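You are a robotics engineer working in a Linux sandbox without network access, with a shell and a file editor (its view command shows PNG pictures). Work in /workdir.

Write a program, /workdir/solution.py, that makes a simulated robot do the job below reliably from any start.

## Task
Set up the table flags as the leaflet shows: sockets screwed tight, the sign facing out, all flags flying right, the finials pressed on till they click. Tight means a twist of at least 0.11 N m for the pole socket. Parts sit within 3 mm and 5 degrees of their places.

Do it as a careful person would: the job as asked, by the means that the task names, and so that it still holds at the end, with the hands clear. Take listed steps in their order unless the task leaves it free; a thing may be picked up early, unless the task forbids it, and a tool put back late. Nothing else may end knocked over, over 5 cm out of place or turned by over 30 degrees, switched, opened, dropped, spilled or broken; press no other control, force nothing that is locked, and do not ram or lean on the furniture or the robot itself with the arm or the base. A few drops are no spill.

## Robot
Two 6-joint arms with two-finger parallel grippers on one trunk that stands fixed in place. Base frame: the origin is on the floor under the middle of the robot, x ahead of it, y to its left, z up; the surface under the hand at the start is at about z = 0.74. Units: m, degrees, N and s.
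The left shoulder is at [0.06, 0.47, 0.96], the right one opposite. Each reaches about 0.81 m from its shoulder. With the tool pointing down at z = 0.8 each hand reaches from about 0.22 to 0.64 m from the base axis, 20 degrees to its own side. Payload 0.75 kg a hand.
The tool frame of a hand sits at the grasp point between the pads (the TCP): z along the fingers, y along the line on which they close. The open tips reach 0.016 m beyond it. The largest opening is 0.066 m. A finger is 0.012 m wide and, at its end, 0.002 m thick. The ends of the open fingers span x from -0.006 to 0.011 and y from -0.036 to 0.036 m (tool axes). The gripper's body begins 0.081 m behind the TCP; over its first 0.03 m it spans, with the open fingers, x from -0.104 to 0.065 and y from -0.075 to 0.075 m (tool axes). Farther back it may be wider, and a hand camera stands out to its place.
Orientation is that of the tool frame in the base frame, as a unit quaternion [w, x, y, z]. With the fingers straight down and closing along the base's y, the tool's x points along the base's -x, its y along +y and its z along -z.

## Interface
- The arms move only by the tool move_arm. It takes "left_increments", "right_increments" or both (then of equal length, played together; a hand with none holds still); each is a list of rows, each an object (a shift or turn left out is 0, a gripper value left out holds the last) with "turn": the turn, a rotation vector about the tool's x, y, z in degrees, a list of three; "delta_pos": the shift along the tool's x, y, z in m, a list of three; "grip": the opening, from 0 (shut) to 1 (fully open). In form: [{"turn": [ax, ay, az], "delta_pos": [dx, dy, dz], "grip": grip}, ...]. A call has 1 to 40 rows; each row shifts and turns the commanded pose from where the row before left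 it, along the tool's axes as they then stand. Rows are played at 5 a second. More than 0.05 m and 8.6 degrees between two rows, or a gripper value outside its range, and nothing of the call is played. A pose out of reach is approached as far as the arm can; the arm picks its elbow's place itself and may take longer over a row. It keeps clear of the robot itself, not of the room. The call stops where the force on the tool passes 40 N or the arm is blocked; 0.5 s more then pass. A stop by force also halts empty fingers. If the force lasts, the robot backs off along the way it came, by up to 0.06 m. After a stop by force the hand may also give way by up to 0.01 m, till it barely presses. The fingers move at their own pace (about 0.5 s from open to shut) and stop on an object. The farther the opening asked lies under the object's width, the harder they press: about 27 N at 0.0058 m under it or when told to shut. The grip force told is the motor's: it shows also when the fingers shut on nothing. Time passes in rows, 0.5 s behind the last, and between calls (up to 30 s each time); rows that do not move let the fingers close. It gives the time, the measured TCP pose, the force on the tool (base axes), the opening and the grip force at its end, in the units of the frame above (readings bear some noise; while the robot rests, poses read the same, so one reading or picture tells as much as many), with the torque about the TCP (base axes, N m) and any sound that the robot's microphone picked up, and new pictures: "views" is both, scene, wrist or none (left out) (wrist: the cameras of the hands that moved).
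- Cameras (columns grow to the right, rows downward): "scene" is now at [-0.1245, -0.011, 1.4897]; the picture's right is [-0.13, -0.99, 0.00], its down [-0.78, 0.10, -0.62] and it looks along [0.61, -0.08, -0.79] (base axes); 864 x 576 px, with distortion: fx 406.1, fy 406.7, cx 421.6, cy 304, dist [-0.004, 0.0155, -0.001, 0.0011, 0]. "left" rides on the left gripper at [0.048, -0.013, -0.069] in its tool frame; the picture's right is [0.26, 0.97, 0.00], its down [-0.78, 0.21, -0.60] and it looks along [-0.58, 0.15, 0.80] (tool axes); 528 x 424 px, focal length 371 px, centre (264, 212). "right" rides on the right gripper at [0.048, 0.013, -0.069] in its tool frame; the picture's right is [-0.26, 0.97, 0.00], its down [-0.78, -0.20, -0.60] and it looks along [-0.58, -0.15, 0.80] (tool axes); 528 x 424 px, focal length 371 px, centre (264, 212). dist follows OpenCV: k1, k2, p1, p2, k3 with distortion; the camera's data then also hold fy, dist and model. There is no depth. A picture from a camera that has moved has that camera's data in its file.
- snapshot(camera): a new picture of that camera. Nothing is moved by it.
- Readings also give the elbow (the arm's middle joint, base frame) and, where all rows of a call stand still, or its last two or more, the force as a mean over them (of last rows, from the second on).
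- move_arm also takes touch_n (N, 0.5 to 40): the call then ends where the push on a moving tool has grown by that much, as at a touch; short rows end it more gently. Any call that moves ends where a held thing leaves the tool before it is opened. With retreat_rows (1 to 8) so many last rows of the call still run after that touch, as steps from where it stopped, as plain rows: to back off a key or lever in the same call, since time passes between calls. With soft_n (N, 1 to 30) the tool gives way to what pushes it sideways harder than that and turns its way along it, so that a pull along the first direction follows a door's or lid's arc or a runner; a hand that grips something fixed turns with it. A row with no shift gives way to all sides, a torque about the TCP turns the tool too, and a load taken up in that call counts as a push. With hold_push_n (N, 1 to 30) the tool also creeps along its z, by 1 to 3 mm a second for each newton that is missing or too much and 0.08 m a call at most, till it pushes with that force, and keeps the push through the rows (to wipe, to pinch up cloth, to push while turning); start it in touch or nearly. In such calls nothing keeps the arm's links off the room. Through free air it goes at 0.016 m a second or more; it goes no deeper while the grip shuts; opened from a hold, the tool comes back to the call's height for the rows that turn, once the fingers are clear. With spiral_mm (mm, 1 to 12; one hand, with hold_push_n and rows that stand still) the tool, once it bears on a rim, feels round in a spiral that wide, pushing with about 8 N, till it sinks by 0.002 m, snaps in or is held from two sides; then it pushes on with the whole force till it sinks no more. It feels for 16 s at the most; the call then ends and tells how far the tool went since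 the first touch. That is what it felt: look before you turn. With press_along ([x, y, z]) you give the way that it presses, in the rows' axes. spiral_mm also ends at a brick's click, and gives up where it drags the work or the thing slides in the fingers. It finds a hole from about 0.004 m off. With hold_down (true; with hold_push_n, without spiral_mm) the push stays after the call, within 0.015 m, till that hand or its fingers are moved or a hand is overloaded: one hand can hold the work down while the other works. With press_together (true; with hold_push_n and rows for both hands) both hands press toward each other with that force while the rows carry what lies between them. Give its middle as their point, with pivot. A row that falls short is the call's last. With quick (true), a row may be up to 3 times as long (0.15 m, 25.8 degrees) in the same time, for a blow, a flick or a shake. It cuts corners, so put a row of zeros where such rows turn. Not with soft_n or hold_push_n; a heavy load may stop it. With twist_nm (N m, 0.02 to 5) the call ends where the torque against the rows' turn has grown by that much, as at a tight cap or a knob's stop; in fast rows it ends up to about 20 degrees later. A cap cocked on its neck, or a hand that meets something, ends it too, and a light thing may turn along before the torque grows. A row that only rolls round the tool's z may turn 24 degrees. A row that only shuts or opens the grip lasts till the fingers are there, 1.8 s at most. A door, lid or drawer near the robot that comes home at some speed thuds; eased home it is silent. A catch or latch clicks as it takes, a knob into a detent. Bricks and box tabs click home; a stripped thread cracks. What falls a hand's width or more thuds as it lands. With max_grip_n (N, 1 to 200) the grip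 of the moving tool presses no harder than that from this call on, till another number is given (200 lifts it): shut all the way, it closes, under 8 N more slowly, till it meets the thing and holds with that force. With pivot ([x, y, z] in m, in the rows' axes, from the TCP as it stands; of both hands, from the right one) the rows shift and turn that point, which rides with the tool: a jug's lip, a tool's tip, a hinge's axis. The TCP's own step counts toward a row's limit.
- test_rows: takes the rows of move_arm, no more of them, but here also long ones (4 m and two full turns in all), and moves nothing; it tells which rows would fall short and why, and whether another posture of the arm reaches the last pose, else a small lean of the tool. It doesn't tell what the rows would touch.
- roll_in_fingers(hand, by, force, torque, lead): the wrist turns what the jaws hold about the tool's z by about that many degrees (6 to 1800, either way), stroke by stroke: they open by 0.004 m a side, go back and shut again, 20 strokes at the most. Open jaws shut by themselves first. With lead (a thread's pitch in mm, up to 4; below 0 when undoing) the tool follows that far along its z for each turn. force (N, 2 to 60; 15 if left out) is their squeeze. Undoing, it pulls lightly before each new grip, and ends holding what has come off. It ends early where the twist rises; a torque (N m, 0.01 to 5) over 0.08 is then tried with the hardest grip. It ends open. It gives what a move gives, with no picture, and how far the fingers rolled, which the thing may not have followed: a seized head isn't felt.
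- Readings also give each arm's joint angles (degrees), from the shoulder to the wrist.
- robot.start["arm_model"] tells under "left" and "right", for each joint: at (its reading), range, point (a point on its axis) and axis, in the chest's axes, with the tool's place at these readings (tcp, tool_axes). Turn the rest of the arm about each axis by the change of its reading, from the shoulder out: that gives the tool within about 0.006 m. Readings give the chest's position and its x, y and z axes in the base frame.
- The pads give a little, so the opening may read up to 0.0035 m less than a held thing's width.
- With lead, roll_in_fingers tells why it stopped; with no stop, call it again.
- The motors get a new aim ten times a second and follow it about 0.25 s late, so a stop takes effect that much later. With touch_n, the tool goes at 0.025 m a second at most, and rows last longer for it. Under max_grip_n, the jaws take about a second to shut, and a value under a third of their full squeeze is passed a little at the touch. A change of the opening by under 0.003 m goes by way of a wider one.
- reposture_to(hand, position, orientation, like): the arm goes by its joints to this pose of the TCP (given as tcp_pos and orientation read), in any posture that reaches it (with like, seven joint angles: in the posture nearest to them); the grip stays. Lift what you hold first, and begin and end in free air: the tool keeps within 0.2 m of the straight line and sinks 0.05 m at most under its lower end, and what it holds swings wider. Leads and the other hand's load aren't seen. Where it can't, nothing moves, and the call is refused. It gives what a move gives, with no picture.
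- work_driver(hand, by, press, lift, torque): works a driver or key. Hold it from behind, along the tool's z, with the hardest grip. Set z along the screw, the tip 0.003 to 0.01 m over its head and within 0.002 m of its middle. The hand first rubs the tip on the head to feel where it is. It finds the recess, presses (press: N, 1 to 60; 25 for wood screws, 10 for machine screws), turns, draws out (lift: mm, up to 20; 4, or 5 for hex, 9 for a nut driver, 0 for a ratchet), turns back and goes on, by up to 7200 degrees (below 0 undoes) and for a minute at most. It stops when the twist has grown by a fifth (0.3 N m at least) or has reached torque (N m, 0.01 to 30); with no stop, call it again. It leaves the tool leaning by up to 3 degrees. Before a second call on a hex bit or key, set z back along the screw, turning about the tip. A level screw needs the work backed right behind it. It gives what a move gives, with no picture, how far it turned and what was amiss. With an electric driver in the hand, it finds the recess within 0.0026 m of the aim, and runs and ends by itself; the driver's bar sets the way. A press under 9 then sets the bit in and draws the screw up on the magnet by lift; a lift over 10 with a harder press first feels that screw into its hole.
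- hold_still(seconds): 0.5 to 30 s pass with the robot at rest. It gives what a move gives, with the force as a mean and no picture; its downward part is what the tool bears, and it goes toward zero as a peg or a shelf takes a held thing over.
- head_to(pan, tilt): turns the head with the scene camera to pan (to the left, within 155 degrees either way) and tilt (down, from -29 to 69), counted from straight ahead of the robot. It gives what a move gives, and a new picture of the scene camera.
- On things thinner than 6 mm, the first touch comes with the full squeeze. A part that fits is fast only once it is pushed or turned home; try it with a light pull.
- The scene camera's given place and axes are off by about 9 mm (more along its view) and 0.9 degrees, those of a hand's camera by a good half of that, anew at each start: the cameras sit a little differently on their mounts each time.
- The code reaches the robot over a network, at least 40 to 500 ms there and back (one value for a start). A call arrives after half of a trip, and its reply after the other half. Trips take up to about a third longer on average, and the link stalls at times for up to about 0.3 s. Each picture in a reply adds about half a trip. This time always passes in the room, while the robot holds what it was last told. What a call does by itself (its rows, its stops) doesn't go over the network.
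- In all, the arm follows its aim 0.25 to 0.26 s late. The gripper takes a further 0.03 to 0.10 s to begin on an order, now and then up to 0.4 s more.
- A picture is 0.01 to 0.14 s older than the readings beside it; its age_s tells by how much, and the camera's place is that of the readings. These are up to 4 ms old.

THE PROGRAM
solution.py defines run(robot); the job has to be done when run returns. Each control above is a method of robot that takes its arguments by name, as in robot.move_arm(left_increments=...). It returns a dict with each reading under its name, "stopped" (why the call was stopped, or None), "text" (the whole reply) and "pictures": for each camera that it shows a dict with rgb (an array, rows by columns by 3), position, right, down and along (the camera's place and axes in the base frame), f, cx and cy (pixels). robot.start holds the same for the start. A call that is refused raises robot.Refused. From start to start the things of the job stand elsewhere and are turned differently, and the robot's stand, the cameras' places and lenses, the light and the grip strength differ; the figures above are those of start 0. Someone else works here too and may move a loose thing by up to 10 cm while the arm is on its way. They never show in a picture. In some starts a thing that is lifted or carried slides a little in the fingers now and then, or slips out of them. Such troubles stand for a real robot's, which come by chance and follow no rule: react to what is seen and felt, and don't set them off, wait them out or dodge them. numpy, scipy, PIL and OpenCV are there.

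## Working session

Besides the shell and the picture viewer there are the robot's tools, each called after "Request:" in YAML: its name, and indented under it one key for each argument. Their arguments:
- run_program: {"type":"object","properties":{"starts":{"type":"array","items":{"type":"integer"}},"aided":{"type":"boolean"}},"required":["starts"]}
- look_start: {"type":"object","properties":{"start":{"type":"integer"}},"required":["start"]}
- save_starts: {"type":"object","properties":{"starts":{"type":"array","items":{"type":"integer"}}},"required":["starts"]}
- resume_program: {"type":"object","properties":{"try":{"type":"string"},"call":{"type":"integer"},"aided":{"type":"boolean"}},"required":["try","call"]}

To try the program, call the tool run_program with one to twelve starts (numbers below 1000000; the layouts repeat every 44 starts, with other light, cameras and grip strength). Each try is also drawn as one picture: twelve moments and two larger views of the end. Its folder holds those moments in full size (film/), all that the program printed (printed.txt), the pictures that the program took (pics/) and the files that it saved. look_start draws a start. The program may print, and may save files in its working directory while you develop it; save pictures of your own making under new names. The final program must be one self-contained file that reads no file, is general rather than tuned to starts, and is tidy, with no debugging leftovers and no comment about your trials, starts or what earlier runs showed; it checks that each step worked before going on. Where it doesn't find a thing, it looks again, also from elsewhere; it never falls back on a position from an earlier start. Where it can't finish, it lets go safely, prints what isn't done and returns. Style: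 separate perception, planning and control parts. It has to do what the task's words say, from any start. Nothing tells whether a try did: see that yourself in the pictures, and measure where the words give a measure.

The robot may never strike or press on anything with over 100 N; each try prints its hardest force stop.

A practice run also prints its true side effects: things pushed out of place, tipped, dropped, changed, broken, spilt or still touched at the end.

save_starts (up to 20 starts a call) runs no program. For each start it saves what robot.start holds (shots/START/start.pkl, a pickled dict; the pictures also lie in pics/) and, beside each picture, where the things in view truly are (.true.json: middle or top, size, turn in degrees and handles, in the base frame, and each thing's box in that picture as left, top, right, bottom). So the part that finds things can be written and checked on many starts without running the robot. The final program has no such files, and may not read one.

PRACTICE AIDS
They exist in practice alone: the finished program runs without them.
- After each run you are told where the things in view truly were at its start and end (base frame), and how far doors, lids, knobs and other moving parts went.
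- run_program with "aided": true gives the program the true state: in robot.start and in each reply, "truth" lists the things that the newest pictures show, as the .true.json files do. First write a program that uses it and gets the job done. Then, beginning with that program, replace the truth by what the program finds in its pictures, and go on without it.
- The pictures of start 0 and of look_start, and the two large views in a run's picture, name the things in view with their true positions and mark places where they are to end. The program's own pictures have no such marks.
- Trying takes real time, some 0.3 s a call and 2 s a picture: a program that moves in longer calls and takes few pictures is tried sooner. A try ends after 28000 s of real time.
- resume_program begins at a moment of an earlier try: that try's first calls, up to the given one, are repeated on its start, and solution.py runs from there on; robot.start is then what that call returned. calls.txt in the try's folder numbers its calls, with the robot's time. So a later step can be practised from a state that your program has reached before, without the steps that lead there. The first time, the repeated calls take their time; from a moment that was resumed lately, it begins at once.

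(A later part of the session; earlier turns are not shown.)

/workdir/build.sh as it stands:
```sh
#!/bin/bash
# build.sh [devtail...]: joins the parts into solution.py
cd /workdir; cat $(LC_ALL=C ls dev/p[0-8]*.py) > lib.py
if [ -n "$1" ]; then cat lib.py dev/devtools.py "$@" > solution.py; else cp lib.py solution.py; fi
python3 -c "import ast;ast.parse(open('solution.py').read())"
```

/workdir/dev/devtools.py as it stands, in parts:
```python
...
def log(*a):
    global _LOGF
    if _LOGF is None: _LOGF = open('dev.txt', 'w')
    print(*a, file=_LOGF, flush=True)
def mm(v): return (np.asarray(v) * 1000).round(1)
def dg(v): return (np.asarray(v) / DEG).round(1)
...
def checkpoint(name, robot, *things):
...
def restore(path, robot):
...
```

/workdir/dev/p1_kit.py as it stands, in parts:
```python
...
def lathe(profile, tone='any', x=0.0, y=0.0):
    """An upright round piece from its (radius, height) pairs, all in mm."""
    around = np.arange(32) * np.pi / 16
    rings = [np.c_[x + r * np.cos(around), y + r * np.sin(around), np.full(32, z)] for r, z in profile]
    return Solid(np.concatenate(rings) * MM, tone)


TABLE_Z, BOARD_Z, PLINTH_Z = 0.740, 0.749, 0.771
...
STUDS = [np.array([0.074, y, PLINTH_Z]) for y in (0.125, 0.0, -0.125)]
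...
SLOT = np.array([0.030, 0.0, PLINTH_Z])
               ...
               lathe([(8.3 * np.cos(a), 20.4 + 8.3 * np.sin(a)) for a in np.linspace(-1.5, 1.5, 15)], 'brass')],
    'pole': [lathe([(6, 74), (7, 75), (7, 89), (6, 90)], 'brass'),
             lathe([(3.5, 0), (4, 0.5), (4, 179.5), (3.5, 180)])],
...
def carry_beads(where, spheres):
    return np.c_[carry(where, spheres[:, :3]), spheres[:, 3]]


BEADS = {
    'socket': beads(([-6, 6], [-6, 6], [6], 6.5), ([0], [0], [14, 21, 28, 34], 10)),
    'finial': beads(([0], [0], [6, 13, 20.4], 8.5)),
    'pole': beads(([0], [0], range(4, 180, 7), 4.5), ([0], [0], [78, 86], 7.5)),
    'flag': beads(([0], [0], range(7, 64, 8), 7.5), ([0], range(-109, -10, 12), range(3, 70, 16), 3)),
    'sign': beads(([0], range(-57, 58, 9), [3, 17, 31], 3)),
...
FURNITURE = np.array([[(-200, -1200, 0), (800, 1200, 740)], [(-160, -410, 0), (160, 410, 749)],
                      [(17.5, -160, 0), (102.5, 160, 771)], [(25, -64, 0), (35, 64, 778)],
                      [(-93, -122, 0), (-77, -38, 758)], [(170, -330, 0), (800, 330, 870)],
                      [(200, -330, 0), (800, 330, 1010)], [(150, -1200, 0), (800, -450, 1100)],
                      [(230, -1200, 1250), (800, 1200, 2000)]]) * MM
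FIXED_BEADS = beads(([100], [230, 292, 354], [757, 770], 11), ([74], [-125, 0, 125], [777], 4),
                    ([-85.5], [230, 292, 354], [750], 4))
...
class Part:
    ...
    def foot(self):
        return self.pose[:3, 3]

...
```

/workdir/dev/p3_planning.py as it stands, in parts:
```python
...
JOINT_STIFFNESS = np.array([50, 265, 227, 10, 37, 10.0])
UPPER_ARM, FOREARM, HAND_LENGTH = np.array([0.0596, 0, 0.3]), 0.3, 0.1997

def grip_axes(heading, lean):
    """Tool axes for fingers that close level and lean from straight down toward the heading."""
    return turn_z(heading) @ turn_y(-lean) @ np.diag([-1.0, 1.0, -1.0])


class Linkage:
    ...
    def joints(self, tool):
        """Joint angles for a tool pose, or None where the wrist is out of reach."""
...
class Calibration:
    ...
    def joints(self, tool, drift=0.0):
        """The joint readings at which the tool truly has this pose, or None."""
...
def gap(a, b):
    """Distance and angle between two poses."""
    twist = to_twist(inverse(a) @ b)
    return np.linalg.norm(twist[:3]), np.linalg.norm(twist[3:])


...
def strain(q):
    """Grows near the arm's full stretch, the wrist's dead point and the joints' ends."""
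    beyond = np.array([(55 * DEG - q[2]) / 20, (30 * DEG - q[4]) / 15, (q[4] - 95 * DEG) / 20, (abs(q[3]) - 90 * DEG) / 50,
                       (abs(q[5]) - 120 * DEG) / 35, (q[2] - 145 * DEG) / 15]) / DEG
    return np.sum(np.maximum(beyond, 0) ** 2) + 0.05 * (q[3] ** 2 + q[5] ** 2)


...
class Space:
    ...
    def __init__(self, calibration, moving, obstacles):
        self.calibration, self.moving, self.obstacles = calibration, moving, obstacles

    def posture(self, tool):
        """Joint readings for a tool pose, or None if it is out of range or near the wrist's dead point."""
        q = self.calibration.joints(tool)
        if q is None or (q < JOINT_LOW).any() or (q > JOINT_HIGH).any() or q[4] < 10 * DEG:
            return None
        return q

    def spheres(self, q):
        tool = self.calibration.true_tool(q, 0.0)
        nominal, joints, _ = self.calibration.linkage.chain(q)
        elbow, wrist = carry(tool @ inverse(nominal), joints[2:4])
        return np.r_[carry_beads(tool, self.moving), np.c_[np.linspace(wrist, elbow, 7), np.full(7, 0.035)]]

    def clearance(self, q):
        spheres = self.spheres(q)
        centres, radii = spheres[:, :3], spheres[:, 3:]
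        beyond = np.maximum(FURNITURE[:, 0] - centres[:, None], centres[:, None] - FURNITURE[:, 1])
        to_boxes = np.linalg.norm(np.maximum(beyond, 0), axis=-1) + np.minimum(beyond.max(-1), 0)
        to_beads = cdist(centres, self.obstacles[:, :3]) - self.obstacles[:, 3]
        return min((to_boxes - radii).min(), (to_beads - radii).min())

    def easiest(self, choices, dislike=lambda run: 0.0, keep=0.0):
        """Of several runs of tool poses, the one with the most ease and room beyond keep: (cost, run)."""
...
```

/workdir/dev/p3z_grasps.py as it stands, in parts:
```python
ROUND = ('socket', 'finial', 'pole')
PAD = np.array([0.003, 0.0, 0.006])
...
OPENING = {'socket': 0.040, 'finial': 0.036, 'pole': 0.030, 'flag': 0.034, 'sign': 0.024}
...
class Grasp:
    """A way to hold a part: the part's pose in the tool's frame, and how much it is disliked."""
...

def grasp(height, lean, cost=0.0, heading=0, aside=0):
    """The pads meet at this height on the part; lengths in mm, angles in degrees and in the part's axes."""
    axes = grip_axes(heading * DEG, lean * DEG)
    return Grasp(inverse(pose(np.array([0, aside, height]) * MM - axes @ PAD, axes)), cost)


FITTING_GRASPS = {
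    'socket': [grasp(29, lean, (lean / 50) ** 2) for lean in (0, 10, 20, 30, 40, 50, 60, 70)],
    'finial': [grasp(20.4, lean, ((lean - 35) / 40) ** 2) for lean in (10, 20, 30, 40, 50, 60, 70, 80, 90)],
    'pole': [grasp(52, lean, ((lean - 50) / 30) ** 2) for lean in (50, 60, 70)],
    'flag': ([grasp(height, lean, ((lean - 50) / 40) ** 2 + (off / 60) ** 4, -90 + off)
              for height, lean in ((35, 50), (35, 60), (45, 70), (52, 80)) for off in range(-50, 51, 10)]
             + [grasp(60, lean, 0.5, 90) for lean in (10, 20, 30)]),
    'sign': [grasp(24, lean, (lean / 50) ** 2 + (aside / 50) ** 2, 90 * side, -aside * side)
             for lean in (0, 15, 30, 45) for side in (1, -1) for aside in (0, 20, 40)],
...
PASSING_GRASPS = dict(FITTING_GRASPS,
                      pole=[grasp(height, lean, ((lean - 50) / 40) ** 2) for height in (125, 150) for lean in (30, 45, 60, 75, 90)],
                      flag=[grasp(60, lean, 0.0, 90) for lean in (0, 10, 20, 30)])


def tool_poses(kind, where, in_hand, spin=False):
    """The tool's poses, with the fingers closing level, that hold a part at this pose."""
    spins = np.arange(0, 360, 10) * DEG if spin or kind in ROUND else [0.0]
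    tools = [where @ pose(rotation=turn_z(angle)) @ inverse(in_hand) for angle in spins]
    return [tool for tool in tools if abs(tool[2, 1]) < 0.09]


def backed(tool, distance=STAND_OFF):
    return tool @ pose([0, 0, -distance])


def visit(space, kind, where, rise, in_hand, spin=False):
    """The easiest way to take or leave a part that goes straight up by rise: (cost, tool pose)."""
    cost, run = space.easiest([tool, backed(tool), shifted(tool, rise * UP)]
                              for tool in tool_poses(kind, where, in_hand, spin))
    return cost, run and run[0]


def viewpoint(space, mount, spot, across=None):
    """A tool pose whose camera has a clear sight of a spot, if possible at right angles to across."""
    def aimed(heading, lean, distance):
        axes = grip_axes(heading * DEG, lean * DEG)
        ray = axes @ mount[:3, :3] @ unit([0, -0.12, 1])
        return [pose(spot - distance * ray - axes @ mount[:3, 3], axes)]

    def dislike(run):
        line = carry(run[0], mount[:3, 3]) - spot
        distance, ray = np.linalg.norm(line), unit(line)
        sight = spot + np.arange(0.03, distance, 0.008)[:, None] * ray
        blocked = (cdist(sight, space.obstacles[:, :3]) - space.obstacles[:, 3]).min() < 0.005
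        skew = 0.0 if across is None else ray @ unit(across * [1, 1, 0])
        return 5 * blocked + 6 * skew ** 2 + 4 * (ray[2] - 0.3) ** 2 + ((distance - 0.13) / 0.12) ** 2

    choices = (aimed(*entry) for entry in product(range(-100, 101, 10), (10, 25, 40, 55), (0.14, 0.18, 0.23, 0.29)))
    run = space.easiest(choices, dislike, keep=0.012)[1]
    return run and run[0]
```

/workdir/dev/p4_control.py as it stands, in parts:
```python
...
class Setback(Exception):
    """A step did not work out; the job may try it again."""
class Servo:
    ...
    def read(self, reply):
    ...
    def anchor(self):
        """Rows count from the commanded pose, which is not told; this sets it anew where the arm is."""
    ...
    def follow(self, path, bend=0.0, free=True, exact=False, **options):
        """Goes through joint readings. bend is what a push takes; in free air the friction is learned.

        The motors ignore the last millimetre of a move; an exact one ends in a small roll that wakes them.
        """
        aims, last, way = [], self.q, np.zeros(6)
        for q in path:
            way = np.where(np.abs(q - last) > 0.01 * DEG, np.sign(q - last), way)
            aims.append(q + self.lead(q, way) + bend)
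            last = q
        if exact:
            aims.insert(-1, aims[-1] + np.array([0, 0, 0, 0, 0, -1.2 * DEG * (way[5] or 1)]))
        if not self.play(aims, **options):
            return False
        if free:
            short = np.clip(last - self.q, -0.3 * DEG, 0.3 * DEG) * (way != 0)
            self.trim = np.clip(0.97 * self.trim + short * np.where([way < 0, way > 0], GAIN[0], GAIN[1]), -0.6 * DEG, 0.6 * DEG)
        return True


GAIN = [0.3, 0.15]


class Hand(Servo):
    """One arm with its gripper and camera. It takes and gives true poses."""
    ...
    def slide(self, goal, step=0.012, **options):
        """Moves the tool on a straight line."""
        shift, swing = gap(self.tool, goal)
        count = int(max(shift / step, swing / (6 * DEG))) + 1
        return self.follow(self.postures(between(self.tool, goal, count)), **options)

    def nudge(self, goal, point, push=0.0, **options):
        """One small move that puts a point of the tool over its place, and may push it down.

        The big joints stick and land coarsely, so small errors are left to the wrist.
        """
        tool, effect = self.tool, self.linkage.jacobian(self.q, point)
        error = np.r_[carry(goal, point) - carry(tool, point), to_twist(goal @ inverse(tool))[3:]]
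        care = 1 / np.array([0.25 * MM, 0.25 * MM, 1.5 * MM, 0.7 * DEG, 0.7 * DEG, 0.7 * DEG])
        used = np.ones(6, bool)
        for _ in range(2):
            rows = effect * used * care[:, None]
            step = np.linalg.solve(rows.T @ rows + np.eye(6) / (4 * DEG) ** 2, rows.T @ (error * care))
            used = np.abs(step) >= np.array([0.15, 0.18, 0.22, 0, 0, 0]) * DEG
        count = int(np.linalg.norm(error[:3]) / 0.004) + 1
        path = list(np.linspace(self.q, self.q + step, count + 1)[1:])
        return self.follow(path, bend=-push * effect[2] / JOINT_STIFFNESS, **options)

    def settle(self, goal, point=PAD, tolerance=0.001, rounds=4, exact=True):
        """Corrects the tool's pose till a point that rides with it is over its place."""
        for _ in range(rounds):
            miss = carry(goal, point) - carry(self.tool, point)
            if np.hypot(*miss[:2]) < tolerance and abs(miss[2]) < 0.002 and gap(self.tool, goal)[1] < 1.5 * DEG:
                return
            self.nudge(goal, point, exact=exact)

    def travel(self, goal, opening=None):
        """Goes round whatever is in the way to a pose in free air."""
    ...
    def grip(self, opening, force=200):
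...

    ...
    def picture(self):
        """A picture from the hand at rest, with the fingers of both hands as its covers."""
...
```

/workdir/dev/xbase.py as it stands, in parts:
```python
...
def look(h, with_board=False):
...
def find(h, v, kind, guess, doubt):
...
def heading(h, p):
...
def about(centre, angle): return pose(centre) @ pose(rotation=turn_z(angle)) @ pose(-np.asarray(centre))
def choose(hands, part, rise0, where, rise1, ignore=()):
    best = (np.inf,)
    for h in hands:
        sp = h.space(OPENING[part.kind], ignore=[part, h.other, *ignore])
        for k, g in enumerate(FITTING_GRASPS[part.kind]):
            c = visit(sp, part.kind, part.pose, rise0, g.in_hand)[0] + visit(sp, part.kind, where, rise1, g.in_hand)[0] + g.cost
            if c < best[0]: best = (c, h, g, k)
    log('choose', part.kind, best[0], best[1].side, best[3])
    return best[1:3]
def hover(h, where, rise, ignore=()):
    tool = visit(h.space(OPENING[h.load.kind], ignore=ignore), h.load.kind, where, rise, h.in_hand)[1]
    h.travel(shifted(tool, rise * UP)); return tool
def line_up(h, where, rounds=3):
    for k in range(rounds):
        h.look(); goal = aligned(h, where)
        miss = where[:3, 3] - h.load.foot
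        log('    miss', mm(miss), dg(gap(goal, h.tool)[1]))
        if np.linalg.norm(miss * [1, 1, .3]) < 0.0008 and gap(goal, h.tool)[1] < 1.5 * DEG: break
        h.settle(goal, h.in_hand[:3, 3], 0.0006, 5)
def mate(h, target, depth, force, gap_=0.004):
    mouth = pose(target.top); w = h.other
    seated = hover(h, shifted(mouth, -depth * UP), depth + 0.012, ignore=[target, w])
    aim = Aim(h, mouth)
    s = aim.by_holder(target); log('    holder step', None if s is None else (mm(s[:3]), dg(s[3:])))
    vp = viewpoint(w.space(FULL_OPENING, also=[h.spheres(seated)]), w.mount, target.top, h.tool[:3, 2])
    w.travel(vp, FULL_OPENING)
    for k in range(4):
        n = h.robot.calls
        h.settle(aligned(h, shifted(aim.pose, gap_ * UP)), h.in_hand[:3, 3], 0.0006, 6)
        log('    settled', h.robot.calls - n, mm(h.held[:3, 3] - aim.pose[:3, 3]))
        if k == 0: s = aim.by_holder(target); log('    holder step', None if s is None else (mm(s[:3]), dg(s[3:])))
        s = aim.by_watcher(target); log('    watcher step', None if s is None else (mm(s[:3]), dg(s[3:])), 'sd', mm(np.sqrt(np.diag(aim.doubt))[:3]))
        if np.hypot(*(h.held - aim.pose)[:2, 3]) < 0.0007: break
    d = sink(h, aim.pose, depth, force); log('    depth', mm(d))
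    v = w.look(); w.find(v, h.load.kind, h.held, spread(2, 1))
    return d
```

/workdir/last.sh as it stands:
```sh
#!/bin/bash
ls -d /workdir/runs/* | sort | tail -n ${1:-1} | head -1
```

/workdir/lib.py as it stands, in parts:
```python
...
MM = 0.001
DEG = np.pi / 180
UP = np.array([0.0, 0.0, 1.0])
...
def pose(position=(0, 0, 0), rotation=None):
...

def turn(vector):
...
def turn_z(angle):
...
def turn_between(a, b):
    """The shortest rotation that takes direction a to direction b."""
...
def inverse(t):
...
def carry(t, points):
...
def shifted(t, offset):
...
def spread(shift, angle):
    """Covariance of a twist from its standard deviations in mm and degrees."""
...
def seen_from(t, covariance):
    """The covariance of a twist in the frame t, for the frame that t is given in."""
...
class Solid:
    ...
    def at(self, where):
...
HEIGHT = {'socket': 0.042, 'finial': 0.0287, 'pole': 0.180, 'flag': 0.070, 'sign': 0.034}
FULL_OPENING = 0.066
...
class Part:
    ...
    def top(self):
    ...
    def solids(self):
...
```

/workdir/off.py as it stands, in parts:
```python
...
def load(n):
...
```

```bash
cd /workdir
python3 - <<'EOF'
s=open('dev/p1_kit.py').read()
s=s.replace("lathe([(6, 74), (7, 75), (7, 89), (6, 90)], 'brass')","lathe([(5, 80), (6.9, 83), (6.9, 96)], 'brass')")
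s=s.replace("([0], [0], [78, 86], 7.5)","([0], [0], [85, 91], 7.5)")
open('dev/p1_kit.py','w').write(s)
s=open('dev/p3_planning.py').read()
s=s.replace('''        self.calibration, self.moving, self.obstacles = calibration, moving, obstacles
''','''        self.calibration, self.moving, self.obstacles = calibration, moving, obstacles
        self.boxes = np.r_[FURNITURE, [ROBOT_DECK + calibration.base[:3, 3]]]
''').replace("beyond = np.maximum(FURNITURE[:, 0] - centres[:, None], centres[:, None] - FURNITURE[:, 1])","beyond = np.maximum(self.boxes[:, 0] - centres[:, None], centres[:, None] - self.boxes[:, 1])")
s=s.replace("UPPER_ARM, FOREARM, HAND_LENGTH =","ROBOT_DECK = np.array([(-1, -1, 0), (0.19, 1, 0.835)])\nUPPER_ARM, FOREARM, HAND_LENGTH =")
open('dev/p3_planning.py','w').write(s)

s=open('dev/p3z_grasps.py').read()
a=s.index("    'flag': ([grasp"); b=s.index("    'sign': [grasp")
s=s[:a]+'''    'flag': ([grasp(height, lean, ((lean - 50) / 40) ** 2 + (off / 40) ** 4, -90 + off)
              for height, lean in ((50, 30), (30, 40), (30, 50), (35, 60), (45, 70)) for off in range(-30, 31, 10)]
             + [grasp(60, lean, 0.5 + (off / 15) ** 2, 90 + off) for lean in (10, 20, 30) for off in (-10, 0)]),
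'''+s[b:]
s=s.replace("flag=[grasp(60, lean, 0.0, 90) for lean in (0, 10, 20, 30)])","flag=[grasp(58, lean, 0.0, 90, -80) for lean in (0, 15, 30, 45)])")
s=s.replace("for height in (125, 150) for lean","for height in (130, 155) for lean")
s+='''

LIFT = 0.035
SET_DOWN = ('socket', 'finial')


@dataclass
class Carry:
    """How a part gets to its place: the hand that takes it, and where it passes it on, if it must."""
    cost: float = np.inf
    hand: object = None
    hold: Grasp = None
    station: np.ndarray = None
    tool: np.ndarray = None


def stations(part, base, parts):
    """Poses between the two arms at which a part can change hands: on the board, or in the air."""
    middle = base[1, 3]
    if part.kind not in SET_DOWN:
        return [pose([base[0, 3] + x, middle + y, z], turn_z(yaw * DEG)) for x, y, z in
                product((0.24, 0.30), (-0.06, 0, 0.06), (0.86,)) for yaw in ((0,) if part.kind in ROUND else (-20, 0, 20))]
    spots = [np.array([x, middle + y, BOARD_Z]) for x, y in product((-0.125, -0.085, -0.045), (-0.1, -0.05, 0, 0.05, 0.1))]
    others = np.concatenate([FIXED_BEADS] + [carry_beads(other.pose, BEADS[other.kind]) for other in parts if other is not part])
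    return [pose(spot) for spot in spots if cdist([spot], others[:, :3]).min() > 0.045]


def grasp_costs(space, kind, grasps, where, rise):
    """The cost of each grasp that can take or leave a part at this pose."""
    costs = {hold: visit(space, kind, where, rise, hold.in_hand)[0] for hold in grasps}
    return {hold: cost for hold, cost in costs.items() if np.isfinite(cost)}


def best_grasp(space, kind, costs, where, rise):
    """Of grasps with their costs so far, the best that also serves at this pose: (cost, grasp, tool pose)."""
    best = np.inf, None, None
    for hold in sorted(costs, key=lambda hold: costs[hold] + hold.cost):
        if costs[hold] + hold.cost < best[0]:
            cost, tool = visit(space, kind, where, rise, hold.in_hand)
            best = min(best, (costs[hold] + hold.cost + cost, hold, tool), key=lambda entry: entry[0])
    return best


def plan_carry(hands, part, seat, rise):
    """The easiest way to bring a part to a seat that it goes down into from rise above."""
    kind, best = part.kind, Carry()
    spaces = {hand: hand.space(OPENING[kind], ignore=[part, hand.other]) for hand in hands}
    fits = {hand: grasp_costs(spaces[hand], kind, FITTING_GRASPS[kind], seat, rise) for hand in hands}
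    for hand in hands:
        cost, hold, _ = best_grasp(spaces[hand], kind, fits[hand], part.pose, LIFT)
        best = min(best, Carry(cost, hand, hold), key=lambda way: way.cost)
    passing = 2.0
    for taker in hands:
        giver, lift = taker.other, LIFT if kind in SET_DOWN else 0.0
        if not fits[taker] or best.cost < passing + min(cost + hold.cost for hold, cost in fits[taker].items()):
            continue
        picks = grasp_costs(spaces[giver], kind, PASSING_GRASPS[kind], part.pose, LIFT)
        for station in stations(part, giver.calibration.base, giver.parts):
            first, hold, tool = best_grasp(spaces[giver], kind, picks, station, lift)
            if first + passing < best.cost:
                there = [] if kind in SET_DOWN else [giver.spheres(tool), giver.spheres(backed(tool))]
                space = taker.space(OPENING[kind], ignore=[part, giver], also=there)
                second = best_grasp(space, kind, fits[taker], station, lift)[0]
                best = min(best, Carry(first + passing + second, giver, hold, station, tool), key=lambda way: way.cost)
    return best
'''
open('dev/p3z_grasps.py','w').write(s)
s=open('dev/p4_control.py').read()
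s=s.replace("    def nudge(self, goal, point, push=0.0, **options):","    def nudge(self, goal, point, push=0.0, exact=True, **options):").replace("return self.follow(path, bend=-push * effect[2] / JOINT_STIFFNESS, **options)","return self.follow(path, bend=-push * effect[2] / JOINT_STIFFNESS, exact=exact, **options)")
s=s.replace("    def settle(self, goal, point=PAD, tolerance=0.001, rounds=4, exact=True):","    def settle(self, goal, point=PAD, tolerance=0.001, rounds=4):").replace("self.nudge(goal, point, exact=exact)","self.nudge(goal, point)")
s=s.replace("GAIN[0], GAIN[1]","0.3, 0.15").replace("\n\nGAIN = [0.3, 0.15]\n","")
open('dev/p4_control.py','w').write(s)
EOF
./build.sh; cat > t.py <<'EOF'
from off import *
import time, sys
def home(h,B):
    h.q=h.calibration.joints(pose(np.array([0.30, -0.40 * h.linkage.sign, 1.08]) - B, grip_axes(h.linkage.sign * 0.3, 0)))
def desc(c,kind):
    if c.hand is None: return 'NONE'
    G=(FITTING_GRASPS if c.station is None else PASSING_GRASPS)[kind]
    return '%s%s%d(%.1f)'%(c.hand.side[0].upper(),'' if c.station is None else '>',G.index(c.hold),c.cost)
seen=set()
for n in range(44):
    r,B,parts,L,R,T=load(n); key=tuple(B.round(2))
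    if key in seen: continue
    seen.add(key); home(L,B); home(R,B); out=[]; t0=time.time()
    for kind,z,rise,order in (('socket',.003,.025,(2,1,0)),('sign',0,.025,(0,)),('pole',.015,.04,(2,1,0)),('flag',.111,.096,(2,1,0)),('finial',.185,.022,(2,1,0))):
        for i in order:
            seat=pose(SLOT if kind=='sign' else STUDS[i]+z*UP)
            c=[p for p in parts if p.kind==kind and not p.fitted and (kind!='flag' or p.colour==('teal','orange','purple')[i])]
            if not c: out.append('-'); continue
            p=min(c,key=lambda p:p.foot[1])
            out.append(desc(plan_carry([L,R],p,seat,rise),kind)); p.pose=seat; p.fitted=True
        out.append('|')
    print(n,key[:2][0],key[1],' '.join(out),'%.0fs'%(time.time()-t0),flush=True)
EOF
timeout 570 python3 t.py
```

```text
0 0.44 -0.15 R2(0.4) R4(0.9) L3(0.7) | R0(0.7) | R0(0.8) L>6(2.6) L0(0.4) | R36(0.8) R37(3.6) R>0(3.0) | R2(0.1) R2(0.1) L3(0.8) | 2s
1 0.44 0.0 L>0(2.0) L3(0.6) L1(0.0) | L10(1.1) | L1(1.1) L0(0.5) L0(0.5) | R40(0.9) R>1(2.6) R>0(2.9) | L>1(2.5) L3(0.7) L1(0.4) | 5s
2 0.39 0.05 L4(1.0) L2(0.3) L0(0.0) | L3(0.6) | L0(0.5) L0(0.7) L0(0.8) | R40(0.8) R>1(2.6) L25(1.8) | L3(1.5) L1(0.4) L1(0.5) | 2s
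3 0.44 0.05 L4(1.2) L2(0.3) L0(0.0) | L9(0.9) | L0(0.4) L0(0.5) L0(0.6) | R39(1.7) R>1(2.6) R>0(2.9) | L4(2.3) L2(0.9) L0(0.7) | 4s
5 0.49 -0.15 R2(0.2) L>0(2.1) L4(1.0) | R0(0.7) | L>6(2.5) L>6(2.5) L0(0.3) | R40(0.9) R39(4.6) R>0(3.3) | R2(0.1) R3(0.2) L4(0.9) | 3s
6 0.49 -0.05 L>0(2.1) L5(1.7) L2(0.3) | R7(1.3) | L>6(2.5) L0(0.4) L0(0.4) | R39(1.6) R>1(5.2) R>0(3.0) | R3(0.2) L4(1.7) L3(0.5) | 3s
7 0.39 0.0 L4(1.7) L3(0.6) L0(0.0) | L9(0.9) | L0(0.5) L0(0.6) L0(0.7) | R38(0.7) R>1(2.7) R>0(3.0) | R4(0.6) L2(0.7) L0(0.6) | 3s
8 0.54 -0.05 L>1(2.2) L>0(2.7) L3(0.8) | R18(2.2) | L>6(2.5) L1(1.4) L0(0.4) | NONE NONE R>0(3.2) | L>1(2.5) L>1(2.8) L4(2.0) | 5s
9 0.39 -0.1 R3(0.5) L4(0.9) L1(0.1) | R0(0.6) | R0(1.2) L0(0.4) L0(0.5) | R36(0.7) R>1(2.7) R>0(3.0) | R2(0.1) L4(1.4) L2(0.5) | 3s
10 0.34 0.0 R4(1.1) L3(0.7) L0(0.0) | R0(2.6) | L0(0.6) L0(0.8) L0(0.9) | R36(0.7) R>1(2.6) R>0(3.1) | L4(1.9) L1(1.5) L1(0.5) | 4s
12 0.44 -0.05 L>4(3.0) L4(0.9) L1(0.2) | R6(0.9) | L>6(2.6) L0(0.4) L0(0.5) | R40(0.9) R>1(2.7) R>0(3.0) | R3(0.2) L4(1.1) L2(0.7) | 4s
14 0.49 0.0 L>3(2.7) L4(1.0) L2(0.2) | L16(1.6) | L>6(2.5) L0(0.4) L0(0.4) | R39(3.4) R>1(2.9) R>0(3.0) | L>1(2.5) L4(1.4) L2(0.5) | 4s
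15 0.39 -0.05 L>1(2.1) L3(0.6) L1(0.1) | R0(0.6) | L1(1.6) L0(0.5) L0(0.6) | R36(0.7) R>1(2.6) R>0(3.0) | R3(0.2) L3(1.3) L1(1.1) | 4s
19 0.44 -0.1 R5(1.9) L5(1.8) L2(0.3) | R0(0.7) | L>6(2.6) L0(0.5) L0(0.4) | R38(0.8) R39(3.8) R>0(3.0) | R2(0.1) R3(0.2) L2(0.7) | 3s
21 0.39 -0.15 R2(0.2) L5(2.1) L2(0.4) | R0(0.7) | R0(0.5) L0(0.8) L0(0.5) | R36(0.8) R35(2.2) R39(1.6) | R2(0.2) R4(1.5) L2(1.0) | 3s
43 0.49 -0.1 L>3(2.5) L>0(2.2) L3(0.6) | R6(0.9) | L>6(2.5) L1(1.5) L0(0.4) | R40(1.2) NONE R>0(3.1) | L>1(2.4) L>0(3.4) L3(0.7) | 6s
```

```bash
cd /workdir && python3 - <<'EOF'
s=open('dev/p3z_grasps.py').read()
a=s.index("def grasp("); b=s.index("FITTING_GRASPS = {")
s=s[:a]+'''def grasp(height, lean, cost=0.0, heading=0, aside=0, short=0):
    """The pads meet at this height on the part, or short of it; in mm and degrees, and in the part's axes."""
    axes = grip_axes(heading * DEG, lean * DEG)
    spot = np.array([0, aside, height]) - turn_z(heading * DEG)[:, 0] * short
    return Grasp(inverse(pose(spot * MM - axes @ PAD, axes)), cost)


'''+s[b:]
s=s.replace('''(off / 40) ** 4, -90 + off)
              for height, lean in ((50, 30), (30, 40), (30, 50), (35, 60), (45, 70)) for off in range(-30, 31, 10)]''','''(off / 45) ** 4, -90 + off, short=abs(off) / 13)
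              for height, lean in ((30, 40), (30, 50), (35, 60), (45, 70)) for off in (-30, -15, 0, 15, 30, 40)]''')
a=s.index("def visit("); b=s.index("def viewpoint(")
s=s[:a]+'''def visit(space, kind, where, rise, in_hand):
    """The easiest way to take or leave a part that goes up by rise: (cost, tool pose, raised tool pose).

    A flag turns on its pole, so high up it may fly another way.
    """
    def raised(tool, swing):
        return shifted(where, rise * UP) @ pose(rotation=turn_z(swing * DEG)) @ inverse(where) @ tool

    swings = range(-45, 46, 15) if kind == 'flag' and rise > HEIGHT[kind] else [0]
    runs = ([tool, backed(tool), raised(tool, swing)] for tool in tool_poses(kind, where, in_hand) for swing in swings)
    cost, run = space.easiest(runs, dislike=lambda run: gap(run[0], run[2])[1])
    return (cost, run[0], run[2]) if run else (cost, None, None)


'''+s[b:]
s=s.replace("def tool_poses(kind, where, in_hand, spin=False):","def tool_poses(kind, where, in_hand):").replace("if spin or kind in ROUND","if kind in ROUND")
s=s.replace("cost, tool = visit(space, kind, where, rise, hold.in_hand)","cost, tool, _ = visit(space, kind, where, rise, hold.in_hand)")
open('dev/p3z_grasps.py','w').write(s)
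EOF
./build.sh; sed -i "s/print(n,key\[:2\]\[0\],key\[1\],' '.join(out)/print(n,key[0],key[1],' '.join(out[10:13])/" t.py; timeout 570 python3 t.py
```

```text
0 0.44 -0.15 R25(0.8) R26(3.6) R29(2.7) 3s
1 0.44 0.0 R29(0.9) R>1(3.2) R>0(2.9) 5s
2 0.39 0.05 R29(0.8) R>1(3.7) R>0(3.0) 4s
3 0.44 0.05 R29(1.3) R>1(3.3) R>0(2.9) 4s
5 0.49 -0.15 R29(0.9) R28(4.0) R>0(3.5) 3s
6 0.49 -0.05 R29(1.2) R>1(4.1) R>0(3.0) 3s
7 0.39 0.0 R27(0.7) R>1(3.7) R>0(3.0) 4s
8 0.54 -0.05 R28(2.8) R>1(7.2) R>0(3.4) 5s
9 0.39 -0.1 R25(0.7) R24(3.1) R29(2.9) 3s
10 0.34 0.0 R25(0.7) R28(3.7) R>0(3.2) 4s
12 0.44 -0.05 R29(0.9) R>1(3.1) R>0(2.9) 4s
14 0.49 0.0 R29(1.8) R>1(3.0) R>0(3.0) 5s
15 0.39 -0.05 R25(0.7) R>1(3.6) R>0(3.0) 4s
19 0.44 -0.1 R27(0.8) R28(3.8) R>0(3.0) 3s
21 0.39 -0.15 R25(0.8) R24(2.2) R29(1.4) 3s
43 0.49 -0.1 R29(1.1) R28(4.7) R>0(3.1) 6s
```

```bash
cd /workdir && cat > t2.py <<'EOF'
from off import *
def home(h,B):
    h.q=h.calibration.joints(pose(np.array([0.30, -0.40 * h.linkage.sign, 1.08]) - B, grip_axes(h.linkage.sign * 0.3, 0)))
for n in (6,8,43,2):
    r,B,parts,L,R,T=load(n); home(L,B); home(R,B)
    for kind,z in (('socket',0),('pole',.015)):
        for p,S in zip([p for p in parts if p.kind==kind],STUDS): p.pose=pose(S+z*UP)
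    [p for p in parts if p.colour=='purple'][0].pose=pose(STUDS[2]+.111*UP)
    part=[p for p in parts if p.colour=='orange'][0]
    for h in (L,R):
        sp=h.space(OPENING['flag'],ignore=[part,h.other])
        for k,g in enumerate(FITTING_GRASPS['flag']):
            c,a,b=visit(sp,'flag',pose(STUDS[1]+.111*UP),.096,g.in_hand)
            if np.isfinite(c):
                qs=[sp.posture(t) for t in (a,backed(a),b)]
                print(n,h.side,k,'%.1f+%.1f'%(c,g.cost),'swing %.0f'%(gap(a,b)[1]/DEG),[round(float(strain(q)),1) for q in qs],[round(float(sp.clearance(q)*1000)) for q in qs],(qs[0]/DEG).round())
EOF
python3 t2.py
```

```text
6 left 9 3.2+0.0 swing 30 [1.5, 0.2, 1.2] [11, 4, 33] [ 39.  61.  31.  36.  51. -50.]
6 left 10 1.7+0.2 swing 15 [0.2, 0.0, 1.1] [11, 8, 33] [ 42.  53.  47.  24.  35. -32.]
6 left 11 1.1+0.6 swing 0 [0.1, 0.1, 1.0] [11, 13, 33] [ 45.  51.  50.   8.  29. -10.]
8 left 17 3.5+0.7 swing 0 [0.7, 0.9, 2.3] [4, 7, 38] [ 41.  57.  42.  21.  22. -24.]
43 left 17 3.4+0.7 swing 0 [0.8, 1.2, 2.2] [4, 7, 38] [48. 57. 43.  4. 20. -5.]
43 right 28 1.1+0.9 swing 30 [0.3, 0.2, 0.5] [11, 21, 61] [ 29.  45.  46.  24.  70. -55.]
43 right 29 1.8+0.5 swing 30 [1.0, 1.2, 1.0] [11, 21, 61] [ 28.  51.  35.  27.  80. -63.]
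2 left 0 0.6+0.3 swing 15 [0.2, 0.3, 0.1] [11, 12, 33] [ 33.  48.  51.  40.  81. -93.]
2 left 1 1.4+0.1 swing 0 [0.1, 0.1, 0.1] [11, 4, 33] [ 34.  40.  66.  42.  66. -86.]
2 left 3 1.3+0.1 swing 0 [0.1, 0.1, 0.0] [11, 4, 33] [ 39.  29.  85.  38.  38. -61.]
2 left 4 0.1+0.3 swing 0 [0.1, 0.0, 0.0] [11, 25, 33] [ 42.  26.  90.  25.  27. -36.]
2 left 5 0.2+0.7 swing 0 [0.2, 0.1, 0.0] [11, 25, 33] [ 45.  25.  92.   8.  24. -11.]
2 left 6 2.0+0.2 swing 15 [0.2, 0.2, 0.1] [11, 3, 33] [ 30.  49.  54.  51.  82. -99.]
2 left 7 1.4+0.0 swing 0 [0.2, 0.2, 0.1] [11, 4, 33] [ 31.  40.  71.  54.  65. -97.]
2 left 9 1.3+0.0 swing 0 [0.2, 0.2, 0.1] [11, 4, 33] [ 37.  28.  93.  62.  33. -85.]
2 left 10 1.2+0.2 swing 0 [0.9, 0.7, 0.1] [11, 8, 33] [ 41.  24.  99.  59.  17. -70.]
2 left 17 6.6+0.7 swing 15 [5.1, 4.8, 0.3] [4, 7, 38] [  45.   23.  107.  153.   11. -157.]
```

```bash
cd /workdir && cat > dev/p5_skills.py <<'EOF'


WIDTH = {'socket': 0.0184, 'finial': 0.0166, 'pole': 0.008, 'flag': 0.014, 'sign': 0.004}


def take(hand, part, hold, giver=None):
    """Grips a part as planned, and lifts it or has the giver let go of it."""
    space = hand.space(OPENING[part.kind], ignore=[part])
    tool = visit(space, part.kind, part.pose, 0.0 if giver else LIFT, hold.in_hand)[1]
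    if tool is None:
        raise Setback(f'the {hand.side} hand cannot reach the {part.kind}')
    on_part, where = inverse(part.pose) @ tool, part.pose
    middle = pose(carry(on_part, PAD))
    doubt = spread(3.5, 2.0) if giver else spread(np.array([4, 4, 1]), np.array([0.3, 0.3, 2]))
    hand.travel(backed(tool), OPENING[part.kind])
    for distance, share in ((0.018, 1.0), (0.0, 0.1)):
        fit = hand.find(hand.look(), part.kind, where, seen_from(middle, doubt * share))
        if not fit.good:
            raise Setback(f'the {part.kind} is not where it was')
        where = fit.pose
        hand.slide(backed(where @ on_part, distance))
    hand.settle(where @ on_part)
    hand.grip(0)
    log('    opening', mm(hand.opening))
    hand.load, hand.in_hand = part, inverse(hand.tool) @ where
    if giver:
        let_go(giver)
    else:
        hand.slide(shifted(where @ on_part, LIFT * UP), step=0.006)
    hand.look()


def let_go(hand):
    """Opens the fingers and draws them back."""
    part, hand.load = hand.load, None
    hand.grip(OPENING[part.kind])
    hand.slide(backed(hand.tool))


def aligned(hand, where):
    """The tool's pose that has the load at this pose; all but the sign keep their own heading."""
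    held = hand.held
    if hand.load.kind != 'sign':
        where = pose(where[:3, 3], turn_between(held[:3, 2], where[:3, 2]) @ held[:3, :3])
    return where @ inverse(hand.in_hand)


def mouth_of(kind, where):
    return pose(carry(where, [0, 0, HEIGHT[kind]]), turn_between(UP, where[:3, 2]))


BEARER_DOUBT = {'socket': spread(np.array([1.5, 1.5, 0.5]), 0.5), 'pole': spread(np.array([1.5, 1.5, 0.7]), 0.9)}


class Aim:
    """Where a hand must take its load's foot to meet the top of a bearer, as pictures of both have shown it."""

    def __init__(self, hand, bearer):
        self.hand, self.bearer = hand, bearer
        self.pose, self.doubt = mouth_of(bearer.kind, bearer.pose), spread(2.5, 0.8)

    def refresh(self, load, bearer):
        """Takes in the fits of the load and of the bearer, both from one picture."""
        believed = self.hand.held
        seen = self.pose @ inverse(mouth_of(self.bearer.kind, bearer.pose)) @ load.pose
        frame = inverse(pose(load.pose[:3, 3]))
        noise = (seen_from(frame @ load.pose, load.covariance) + seen_from(frame @ bearer.pose, bearer.covariance)
                 + spread(0.15, 0.3))
        error = np.r_[believed[:3, 3] - seen[:3, 3], np.cross(seen[:3, 2], believed[:3, 2])]
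        self.doubt += spread(0.5, 0.2)
        gain = self.doubt @ np.linalg.inv(self.doubt + noise)
        step = gain @ error
        self.pose = pose(self.pose[:3, 3] + step[:3], turn(step[3:] * [1, 1, 0]) @ self.pose[:3, :3])
        self.doubt -= gain @ self.doubt
        return step

    def by_holder(self):
        view = self.hand.look()
        fit = self.hand.find(view, self.bearer.kind, self.bearer.pose, BEARER_DOUBT[self.bearer.kind])
        if fit.good and view.load_fit.good:
            return self.refresh(replace(view.load_fit, pose=self.hand.held), fit)

    def by_watcher(self):
        watcher, load = self.hand.other, self.hand.load
        view = watcher.look()
        covers = view.covers
        view.covers = covers + [solid.at(inverse(view.pose)) for solid in load.solids()]
        fit = watcher.find(view, self.bearer.kind, self.bearer.pose, BEARER_DOUBT[self.bearer.kind])
        if not fit.good:
            return None
        view.covers = covers
        guess = mouth_of(self.bearer.kind, fit.pose) @ inverse(self.pose) @ self.hand.held
        held = watcher.find(view, load.kind, guess, spread(2.0, 1.0))
        if held.good:
            return self.refresh(held, fit)


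def sink(hand, mouth, depth, force):
    """Lowers the load into a mouth till it stops under a push of force. Gives how deep it went."""
    foot, push = hand.in_hand[:3, 3], 0.0
    level = aligned(hand, mouth)
    for _ in range(40):
        reached = mouth[2, 3] - hand.held[2, 3]
        stride = 0.004 if reached < 0.005 else max(0.004, min(0.025, depth - reached - 0.002))
        hand.nudge(shifted(level, -(reached + stride) * mouth[:3, 2]), foot, push, free=reached + stride < -0.002)
        gained = mouth[2, 3] - hand.held[2, 3] - reached
        log('      sink', push, mm(hand.held[:3, 3] - mouth[:3, 3]), hand.force)
        if gained < 0.001 and push >= force or reached + gained > depth + 0.006:
            break
        push = min(push + force / 2, force) if gained < 0.001 else max(push - force / 2, 0) if gained > 0.003 else push
    reached = mouth[2, 3] - hand.held[2, 3]
    hand.follow([hand.q], free=False)
    return reached
EOF
python3 - <<'EOF'
s=open('/workdir/dev/xbase.py').read()
a=s.index('def choose(')
s=s[:a]+'''def hover(h, where, rise, ignore=()):
    _, tool, raised = visit(h.space(OPENING[h.load.kind], ignore=ignore), h.load.kind, where, rise, h.in_hand)
    h.travel(raised); return tool
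def line_up(h, where, rounds=3):
    for k in range(rounds):
        h.look(); goal = aligned(h, where)
        miss = where[:3, 3] - h.load.foot
        log('    miss', mm(miss), dg(gap(goal, h.tool)[1]))
        if np.linalg.norm(miss * [1, 1, .3]) < 0.0008 and gap(goal, h.tool)[1] < 1.5 * DEG: break
        h.settle(goal, h.in_hand[:3, 3], 0.0006, 5)
def fetch(hands, part, seat, rise):
    c = plan_carry(hands, part, seat, rise); h = c.hand
    log('plan', part.kind, c.cost, h.side, c.station is not None and mm(c.station[:3, 3]))
    h.other.travel(h.other.home)
    take(h, part, c.hold)
    if c.station is None: return h
    w = h.other
    if part.kind in SET_DOWN:
        hover(h, c.station, 0.015); h.look(); log('    down', mm(sink(h, c.station, 0.0, 2))); h.look(); let_go(h)
        return fetch(hands, part, seat, rise)
    hover(h, c.station, 0.0, ignore=[w]); h.look()
    fits = grasp_costs(w.space(OPENING[part.kind], ignore=[part, h]), part.kind, FITTING_GRASPS[part.kind], seat, rise)
    cost, hold, _ = best_grasp(w.space(OPENING[part.kind], ignore=[part], also=[h.spheres(backed(h.tool))]), part.kind, fits, part.pose, 0.0)
    log('  taker', cost, FITTING_GRASPS[part.kind].index(hold))
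    take(w, part, hold, giver=h); h.travel(h.home)
    return w
def mate(h, target, seat, force, gap_=0.004):
    w = h.other; depth = target.top[2] - seat[2, 3]
    seated = hover(h, seat, depth + 0.012, ignore=[w])
    aim = Aim(h, target)
    s = aim.by_holder(); log('    holder step', None if s is None else (mm(s[:3]), dg(s[3:])))
    vp = viewpoint(w.space(FULL_OPENING, also=[h.spheres(seated)]), w.mount, target.top, h.tool[:3, 2])
    w.travel(vp, FULL_OPENING)
    for k in range(4):
        n = h.robot.calls
        h.settle(aligned(h, shifted(aim.pose, (gap_ if k else 0.008) * UP)), h.in_hand[:3, 3], 0.0006, 6)
        log('    settled', h.robot.calls - n, mm(h.held[:3, 3] - aim.pose[:3, 3]))
        if k == 0: s = aim.by_holder(); log('    holder step', None if s is None else (mm(s[:3]), dg(s[3:])))
        s = aim.by_watcher(); log('    watcher step', None if s is None else (mm(s[:3]), dg(s[3:])), 'sd', mm(np.sqrt(np.diag(aim.doubt))[:3]))
        if k and np.hypot(*(h.held - aim.pose)[:2, 3]) < 0.0007: break
    d = sink(h, aim.pose, depth, force); log('    depth', mm(d))
    v = w.look(); w.find(v, h.load.kind, h.held, spread(2, 1))
    return d, aim
'''
open('/workdir/dev/xbase.py','w').write(s)
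EOF
cat > dev/x8.py <<'EOF'
def run(robot):
    robot, parts, L, R = restore('020_start6/ck_poles.pkl', robot)
    for h in (L, R): h.command_known = False; h.trim = np.zeros((2, 6)); h.anchor()
    for S, colour in ((STUDS[1], 'orange'), (STUDS[0], 'teal')):
        flag = [p for p in parts if p.colour == colour][0]
        pole = min([p for p in parts if p.kind == 'pole'], key=lambda p: np.linalg.norm(p.foot - S)); pole.pose = pose(S + 0.015 * UP)
        seat = pose(S + 0.111 * UP)
        h = fetch([L, R], flag, seat, 0.096)
        checkpoint('held_' + colour, robot, parts, L, R)
        d, aim = mate(h, pole, seat, 3)
        if d < 0.07: return
        h.slide(pose(h.held[:3, 3]) @ inverse(h.in_hand), free=False); h.look()
        let_go(h); w = h.other; w.find(w.look(), 'flag', flag.pose, spread(2, 2)); h.find(h.look(), 'flag', flag.pose, spread(2, 2))
        flag.fitted = True; flag.pose = seat
        w.travel(w.home); h.travel(h.home)
        checkpoint('flag_' + colour, robot, parts, L, R)
EOF
./build.sh dev/xbase.py dev/x8.py
```

```text
(no output)
```

Request:
resume_program:
  try: "020_start6"
  call: 533
  aided: true

```text
start 6: the program crashed; ended at 756 s after 0 calls; force stops 0; side effects: none; picture: runs/023_start6/film.png
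truly, at the start (base frame, m): flag pole middle [0.588, 0.18, 0.839], turned -90.0 degrees; teal flag middle [0.438, -0.367, 0.784], turned -90.0 degrees; flag pole middle [0.588, 0.242, 0.839], turned -90.0 degrees; orange flag middle [0.588, -0.368, 0.784], turned -90.0 degrees; flag pole middle [0.588, 0.304, 0.839], turned -90.0 degrees; purple flag middle [0.513, -0.368, 0.784], turned -90.0 degrees; welcome sign middle [0.403, -0.13, 0.766], turned -90.0 degrees; pole socket middle [0.461, 0.188, 0.77], turned 39.0 degrees; ball finial middle [0.33, 0.169, 0.763], turned 132.0 degrees; pole socket middle [0.503, 0.263, 0.77], turned 42.0 degrees; ball finial middle [0.443, 0.232, 0.763], turned -23.0 degrees; pole socket middle [0.519, 0.317, 0.77], turned -113.0 degrees; ball finial middle [0.434, 0.29, 0.763], turned 32.0 degrees; flag board middle [0.488, -0.05, 0.759], turned -90.0 degrees; flag plinth middle [0.548, -0.05, 0.765], turned -90.0 degrees
truly, at the end (base frame, m): flag pole middle [0.559, 0.079, 0.876], turned -112.0 degrees; teal flag middle [0.438, -0.368, 0.784], turned -90.0 degrees; flag pole middle [0.561, -0.046, 0.876], turned -166.0 degrees; orange flag middle [0.588, -0.368, 0.784], turned -90.0 degrees; flag pole middle [0.588, 0.304, 0.839], turned -90.0 degrees; purple flag middle [0.513, -0.368, 0.784], turned -90.0 degrees; welcome sign middle [0.517, -0.046, 0.791], turned -89.0 degrees; pole socket middle [0.559, 0.079, 0.792], turned 51.0 degrees; ball finial middle [0.33, 0.169, 0.763], turned 132.0 degrees; pole socket middle [0.561, -0.046, 0.792], turned -76.0 degrees; ball finial middle [0.443, 0.232, 0.763], turned -23.0 degrees; pole socket middle [0.519, 0.317, 0.77], turned -113.0 degrees; ball finial middle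 [0.434, 0.29, 0.763], turned 32.0 degrees
Traceback (most recent call last):
  File "solution.py", line 1393, in run
    for h in (L, R): h.command_known = False; h.trim = np.zeros((2, 6)); h.anchor()
                                                                         ~~~~~~~~^^
  File "solution.py", line 921, in anchor
    aim = self.q + self.lead(self.q, np.zeros(6))
                   ~~~~~~~~~^^^^^^^^^^^^^^^^^^^^^
TypeError: 'numpy.ndarray' object is not callable
```

```bash
cd /workdir; cat $(./last.sh)/dev.txt | cut -c1-200
```

```text
cat: /workdir/runs/023_start6/dev.txt: No such file or directory
```

```bash
cd /workdir && sed -i "s/for h in (L, R): h.command_known = False;/for h in (L, R): h.__dict__.pop('lead', 0); h.command_known = False;/" dev/x8.py && ./build.sh dev/xbase.py dev/x8.py
```

```text
(no output)
```

Request:
resume_program:
  try: "020_start6"
  call: 533
  aided: true

```text
start 6: the program ran to its end; ended at 941 s after 126 calls; force stops 0; side effects: none; picture: runs/024_start6/film.png
truly, at the start (base frame, m): flag pole middle [0.588, 0.18, 0.839], turned -90.0 degrees; teal flag middle [0.438, -0.367, 0.784], turned -90.0 degrees; flag pole middle [0.588, 0.242, 0.839], turned -90.0 degrees; orange flag middle [0.588, -0.368, 0.784], turned -90.0 degrees; flag pole middle [0.588, 0.304, 0.839], turned -90.0 degrees; purple flag middle [0.513, -0.368, 0.784], turned -90.0 degrees; welcome sign middle [0.403, -0.13, 0.766], turned -90.0 degrees; pole socket middle [0.461, 0.188, 0.77], turned 39.0 degrees; ball finial middle [0.33, 0.169, 0.763], turned 132.0 degrees; pole socket middle [0.503, 0.263, 0.77], turned 42.0 degrees; ball finial middle [0.443, 0.232, 0.763], turned -23.0 degrees; pole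 socket middle [0.519, 0.317, 0.77], turned -113.0 degrees; ball finial middle [0.434, 0.29, 0.763], turned 32.0 degrees; flag board middle [0.488, -0.05, 0.759], turned -90.0 degrees; flag plinth middle [0.548, -0.05, 0.765], turned -90.0 degrees
truly, at the end (base frame, m): flag pole middle [0.56, 0.077, 0.876], turned -113.0 degrees; teal flag middle [0.561, 0.024, 0.916], turned -88.0 degrees; flag pole middle [0.561, -0.049, 0.876], turned -166.0 degrees; orange flag middle [0.563, -0.102, 0.916], turned -89.0 degrees; flag pole middle [0.588, 0.304, 0.839], turned -90.0 degrees; purple flag middle [0.513, -0.368, 0.784], turned -90.0 degrees; welcome sign middle [0.517, -0.046, 0.791], turned -89.0 degrees; pole socket middle [0.559, 0.079, 0.792], turned 51.0 degrees; ball finial middle [0.33, 0.169, 0.763], turned 132.0 degrees; pole socket middle [0.561, -0.046, 0.792], turned -76.0 degrees; ball finial middle [0.443, 0.232, 0.763], turned -23.0 degrees; pole socket middle [0.519, 0.317, 0.77], turned -113.0 degrees; ball finial middle [0.434, 0.29, 0.763], turned 32.0 degrees
```

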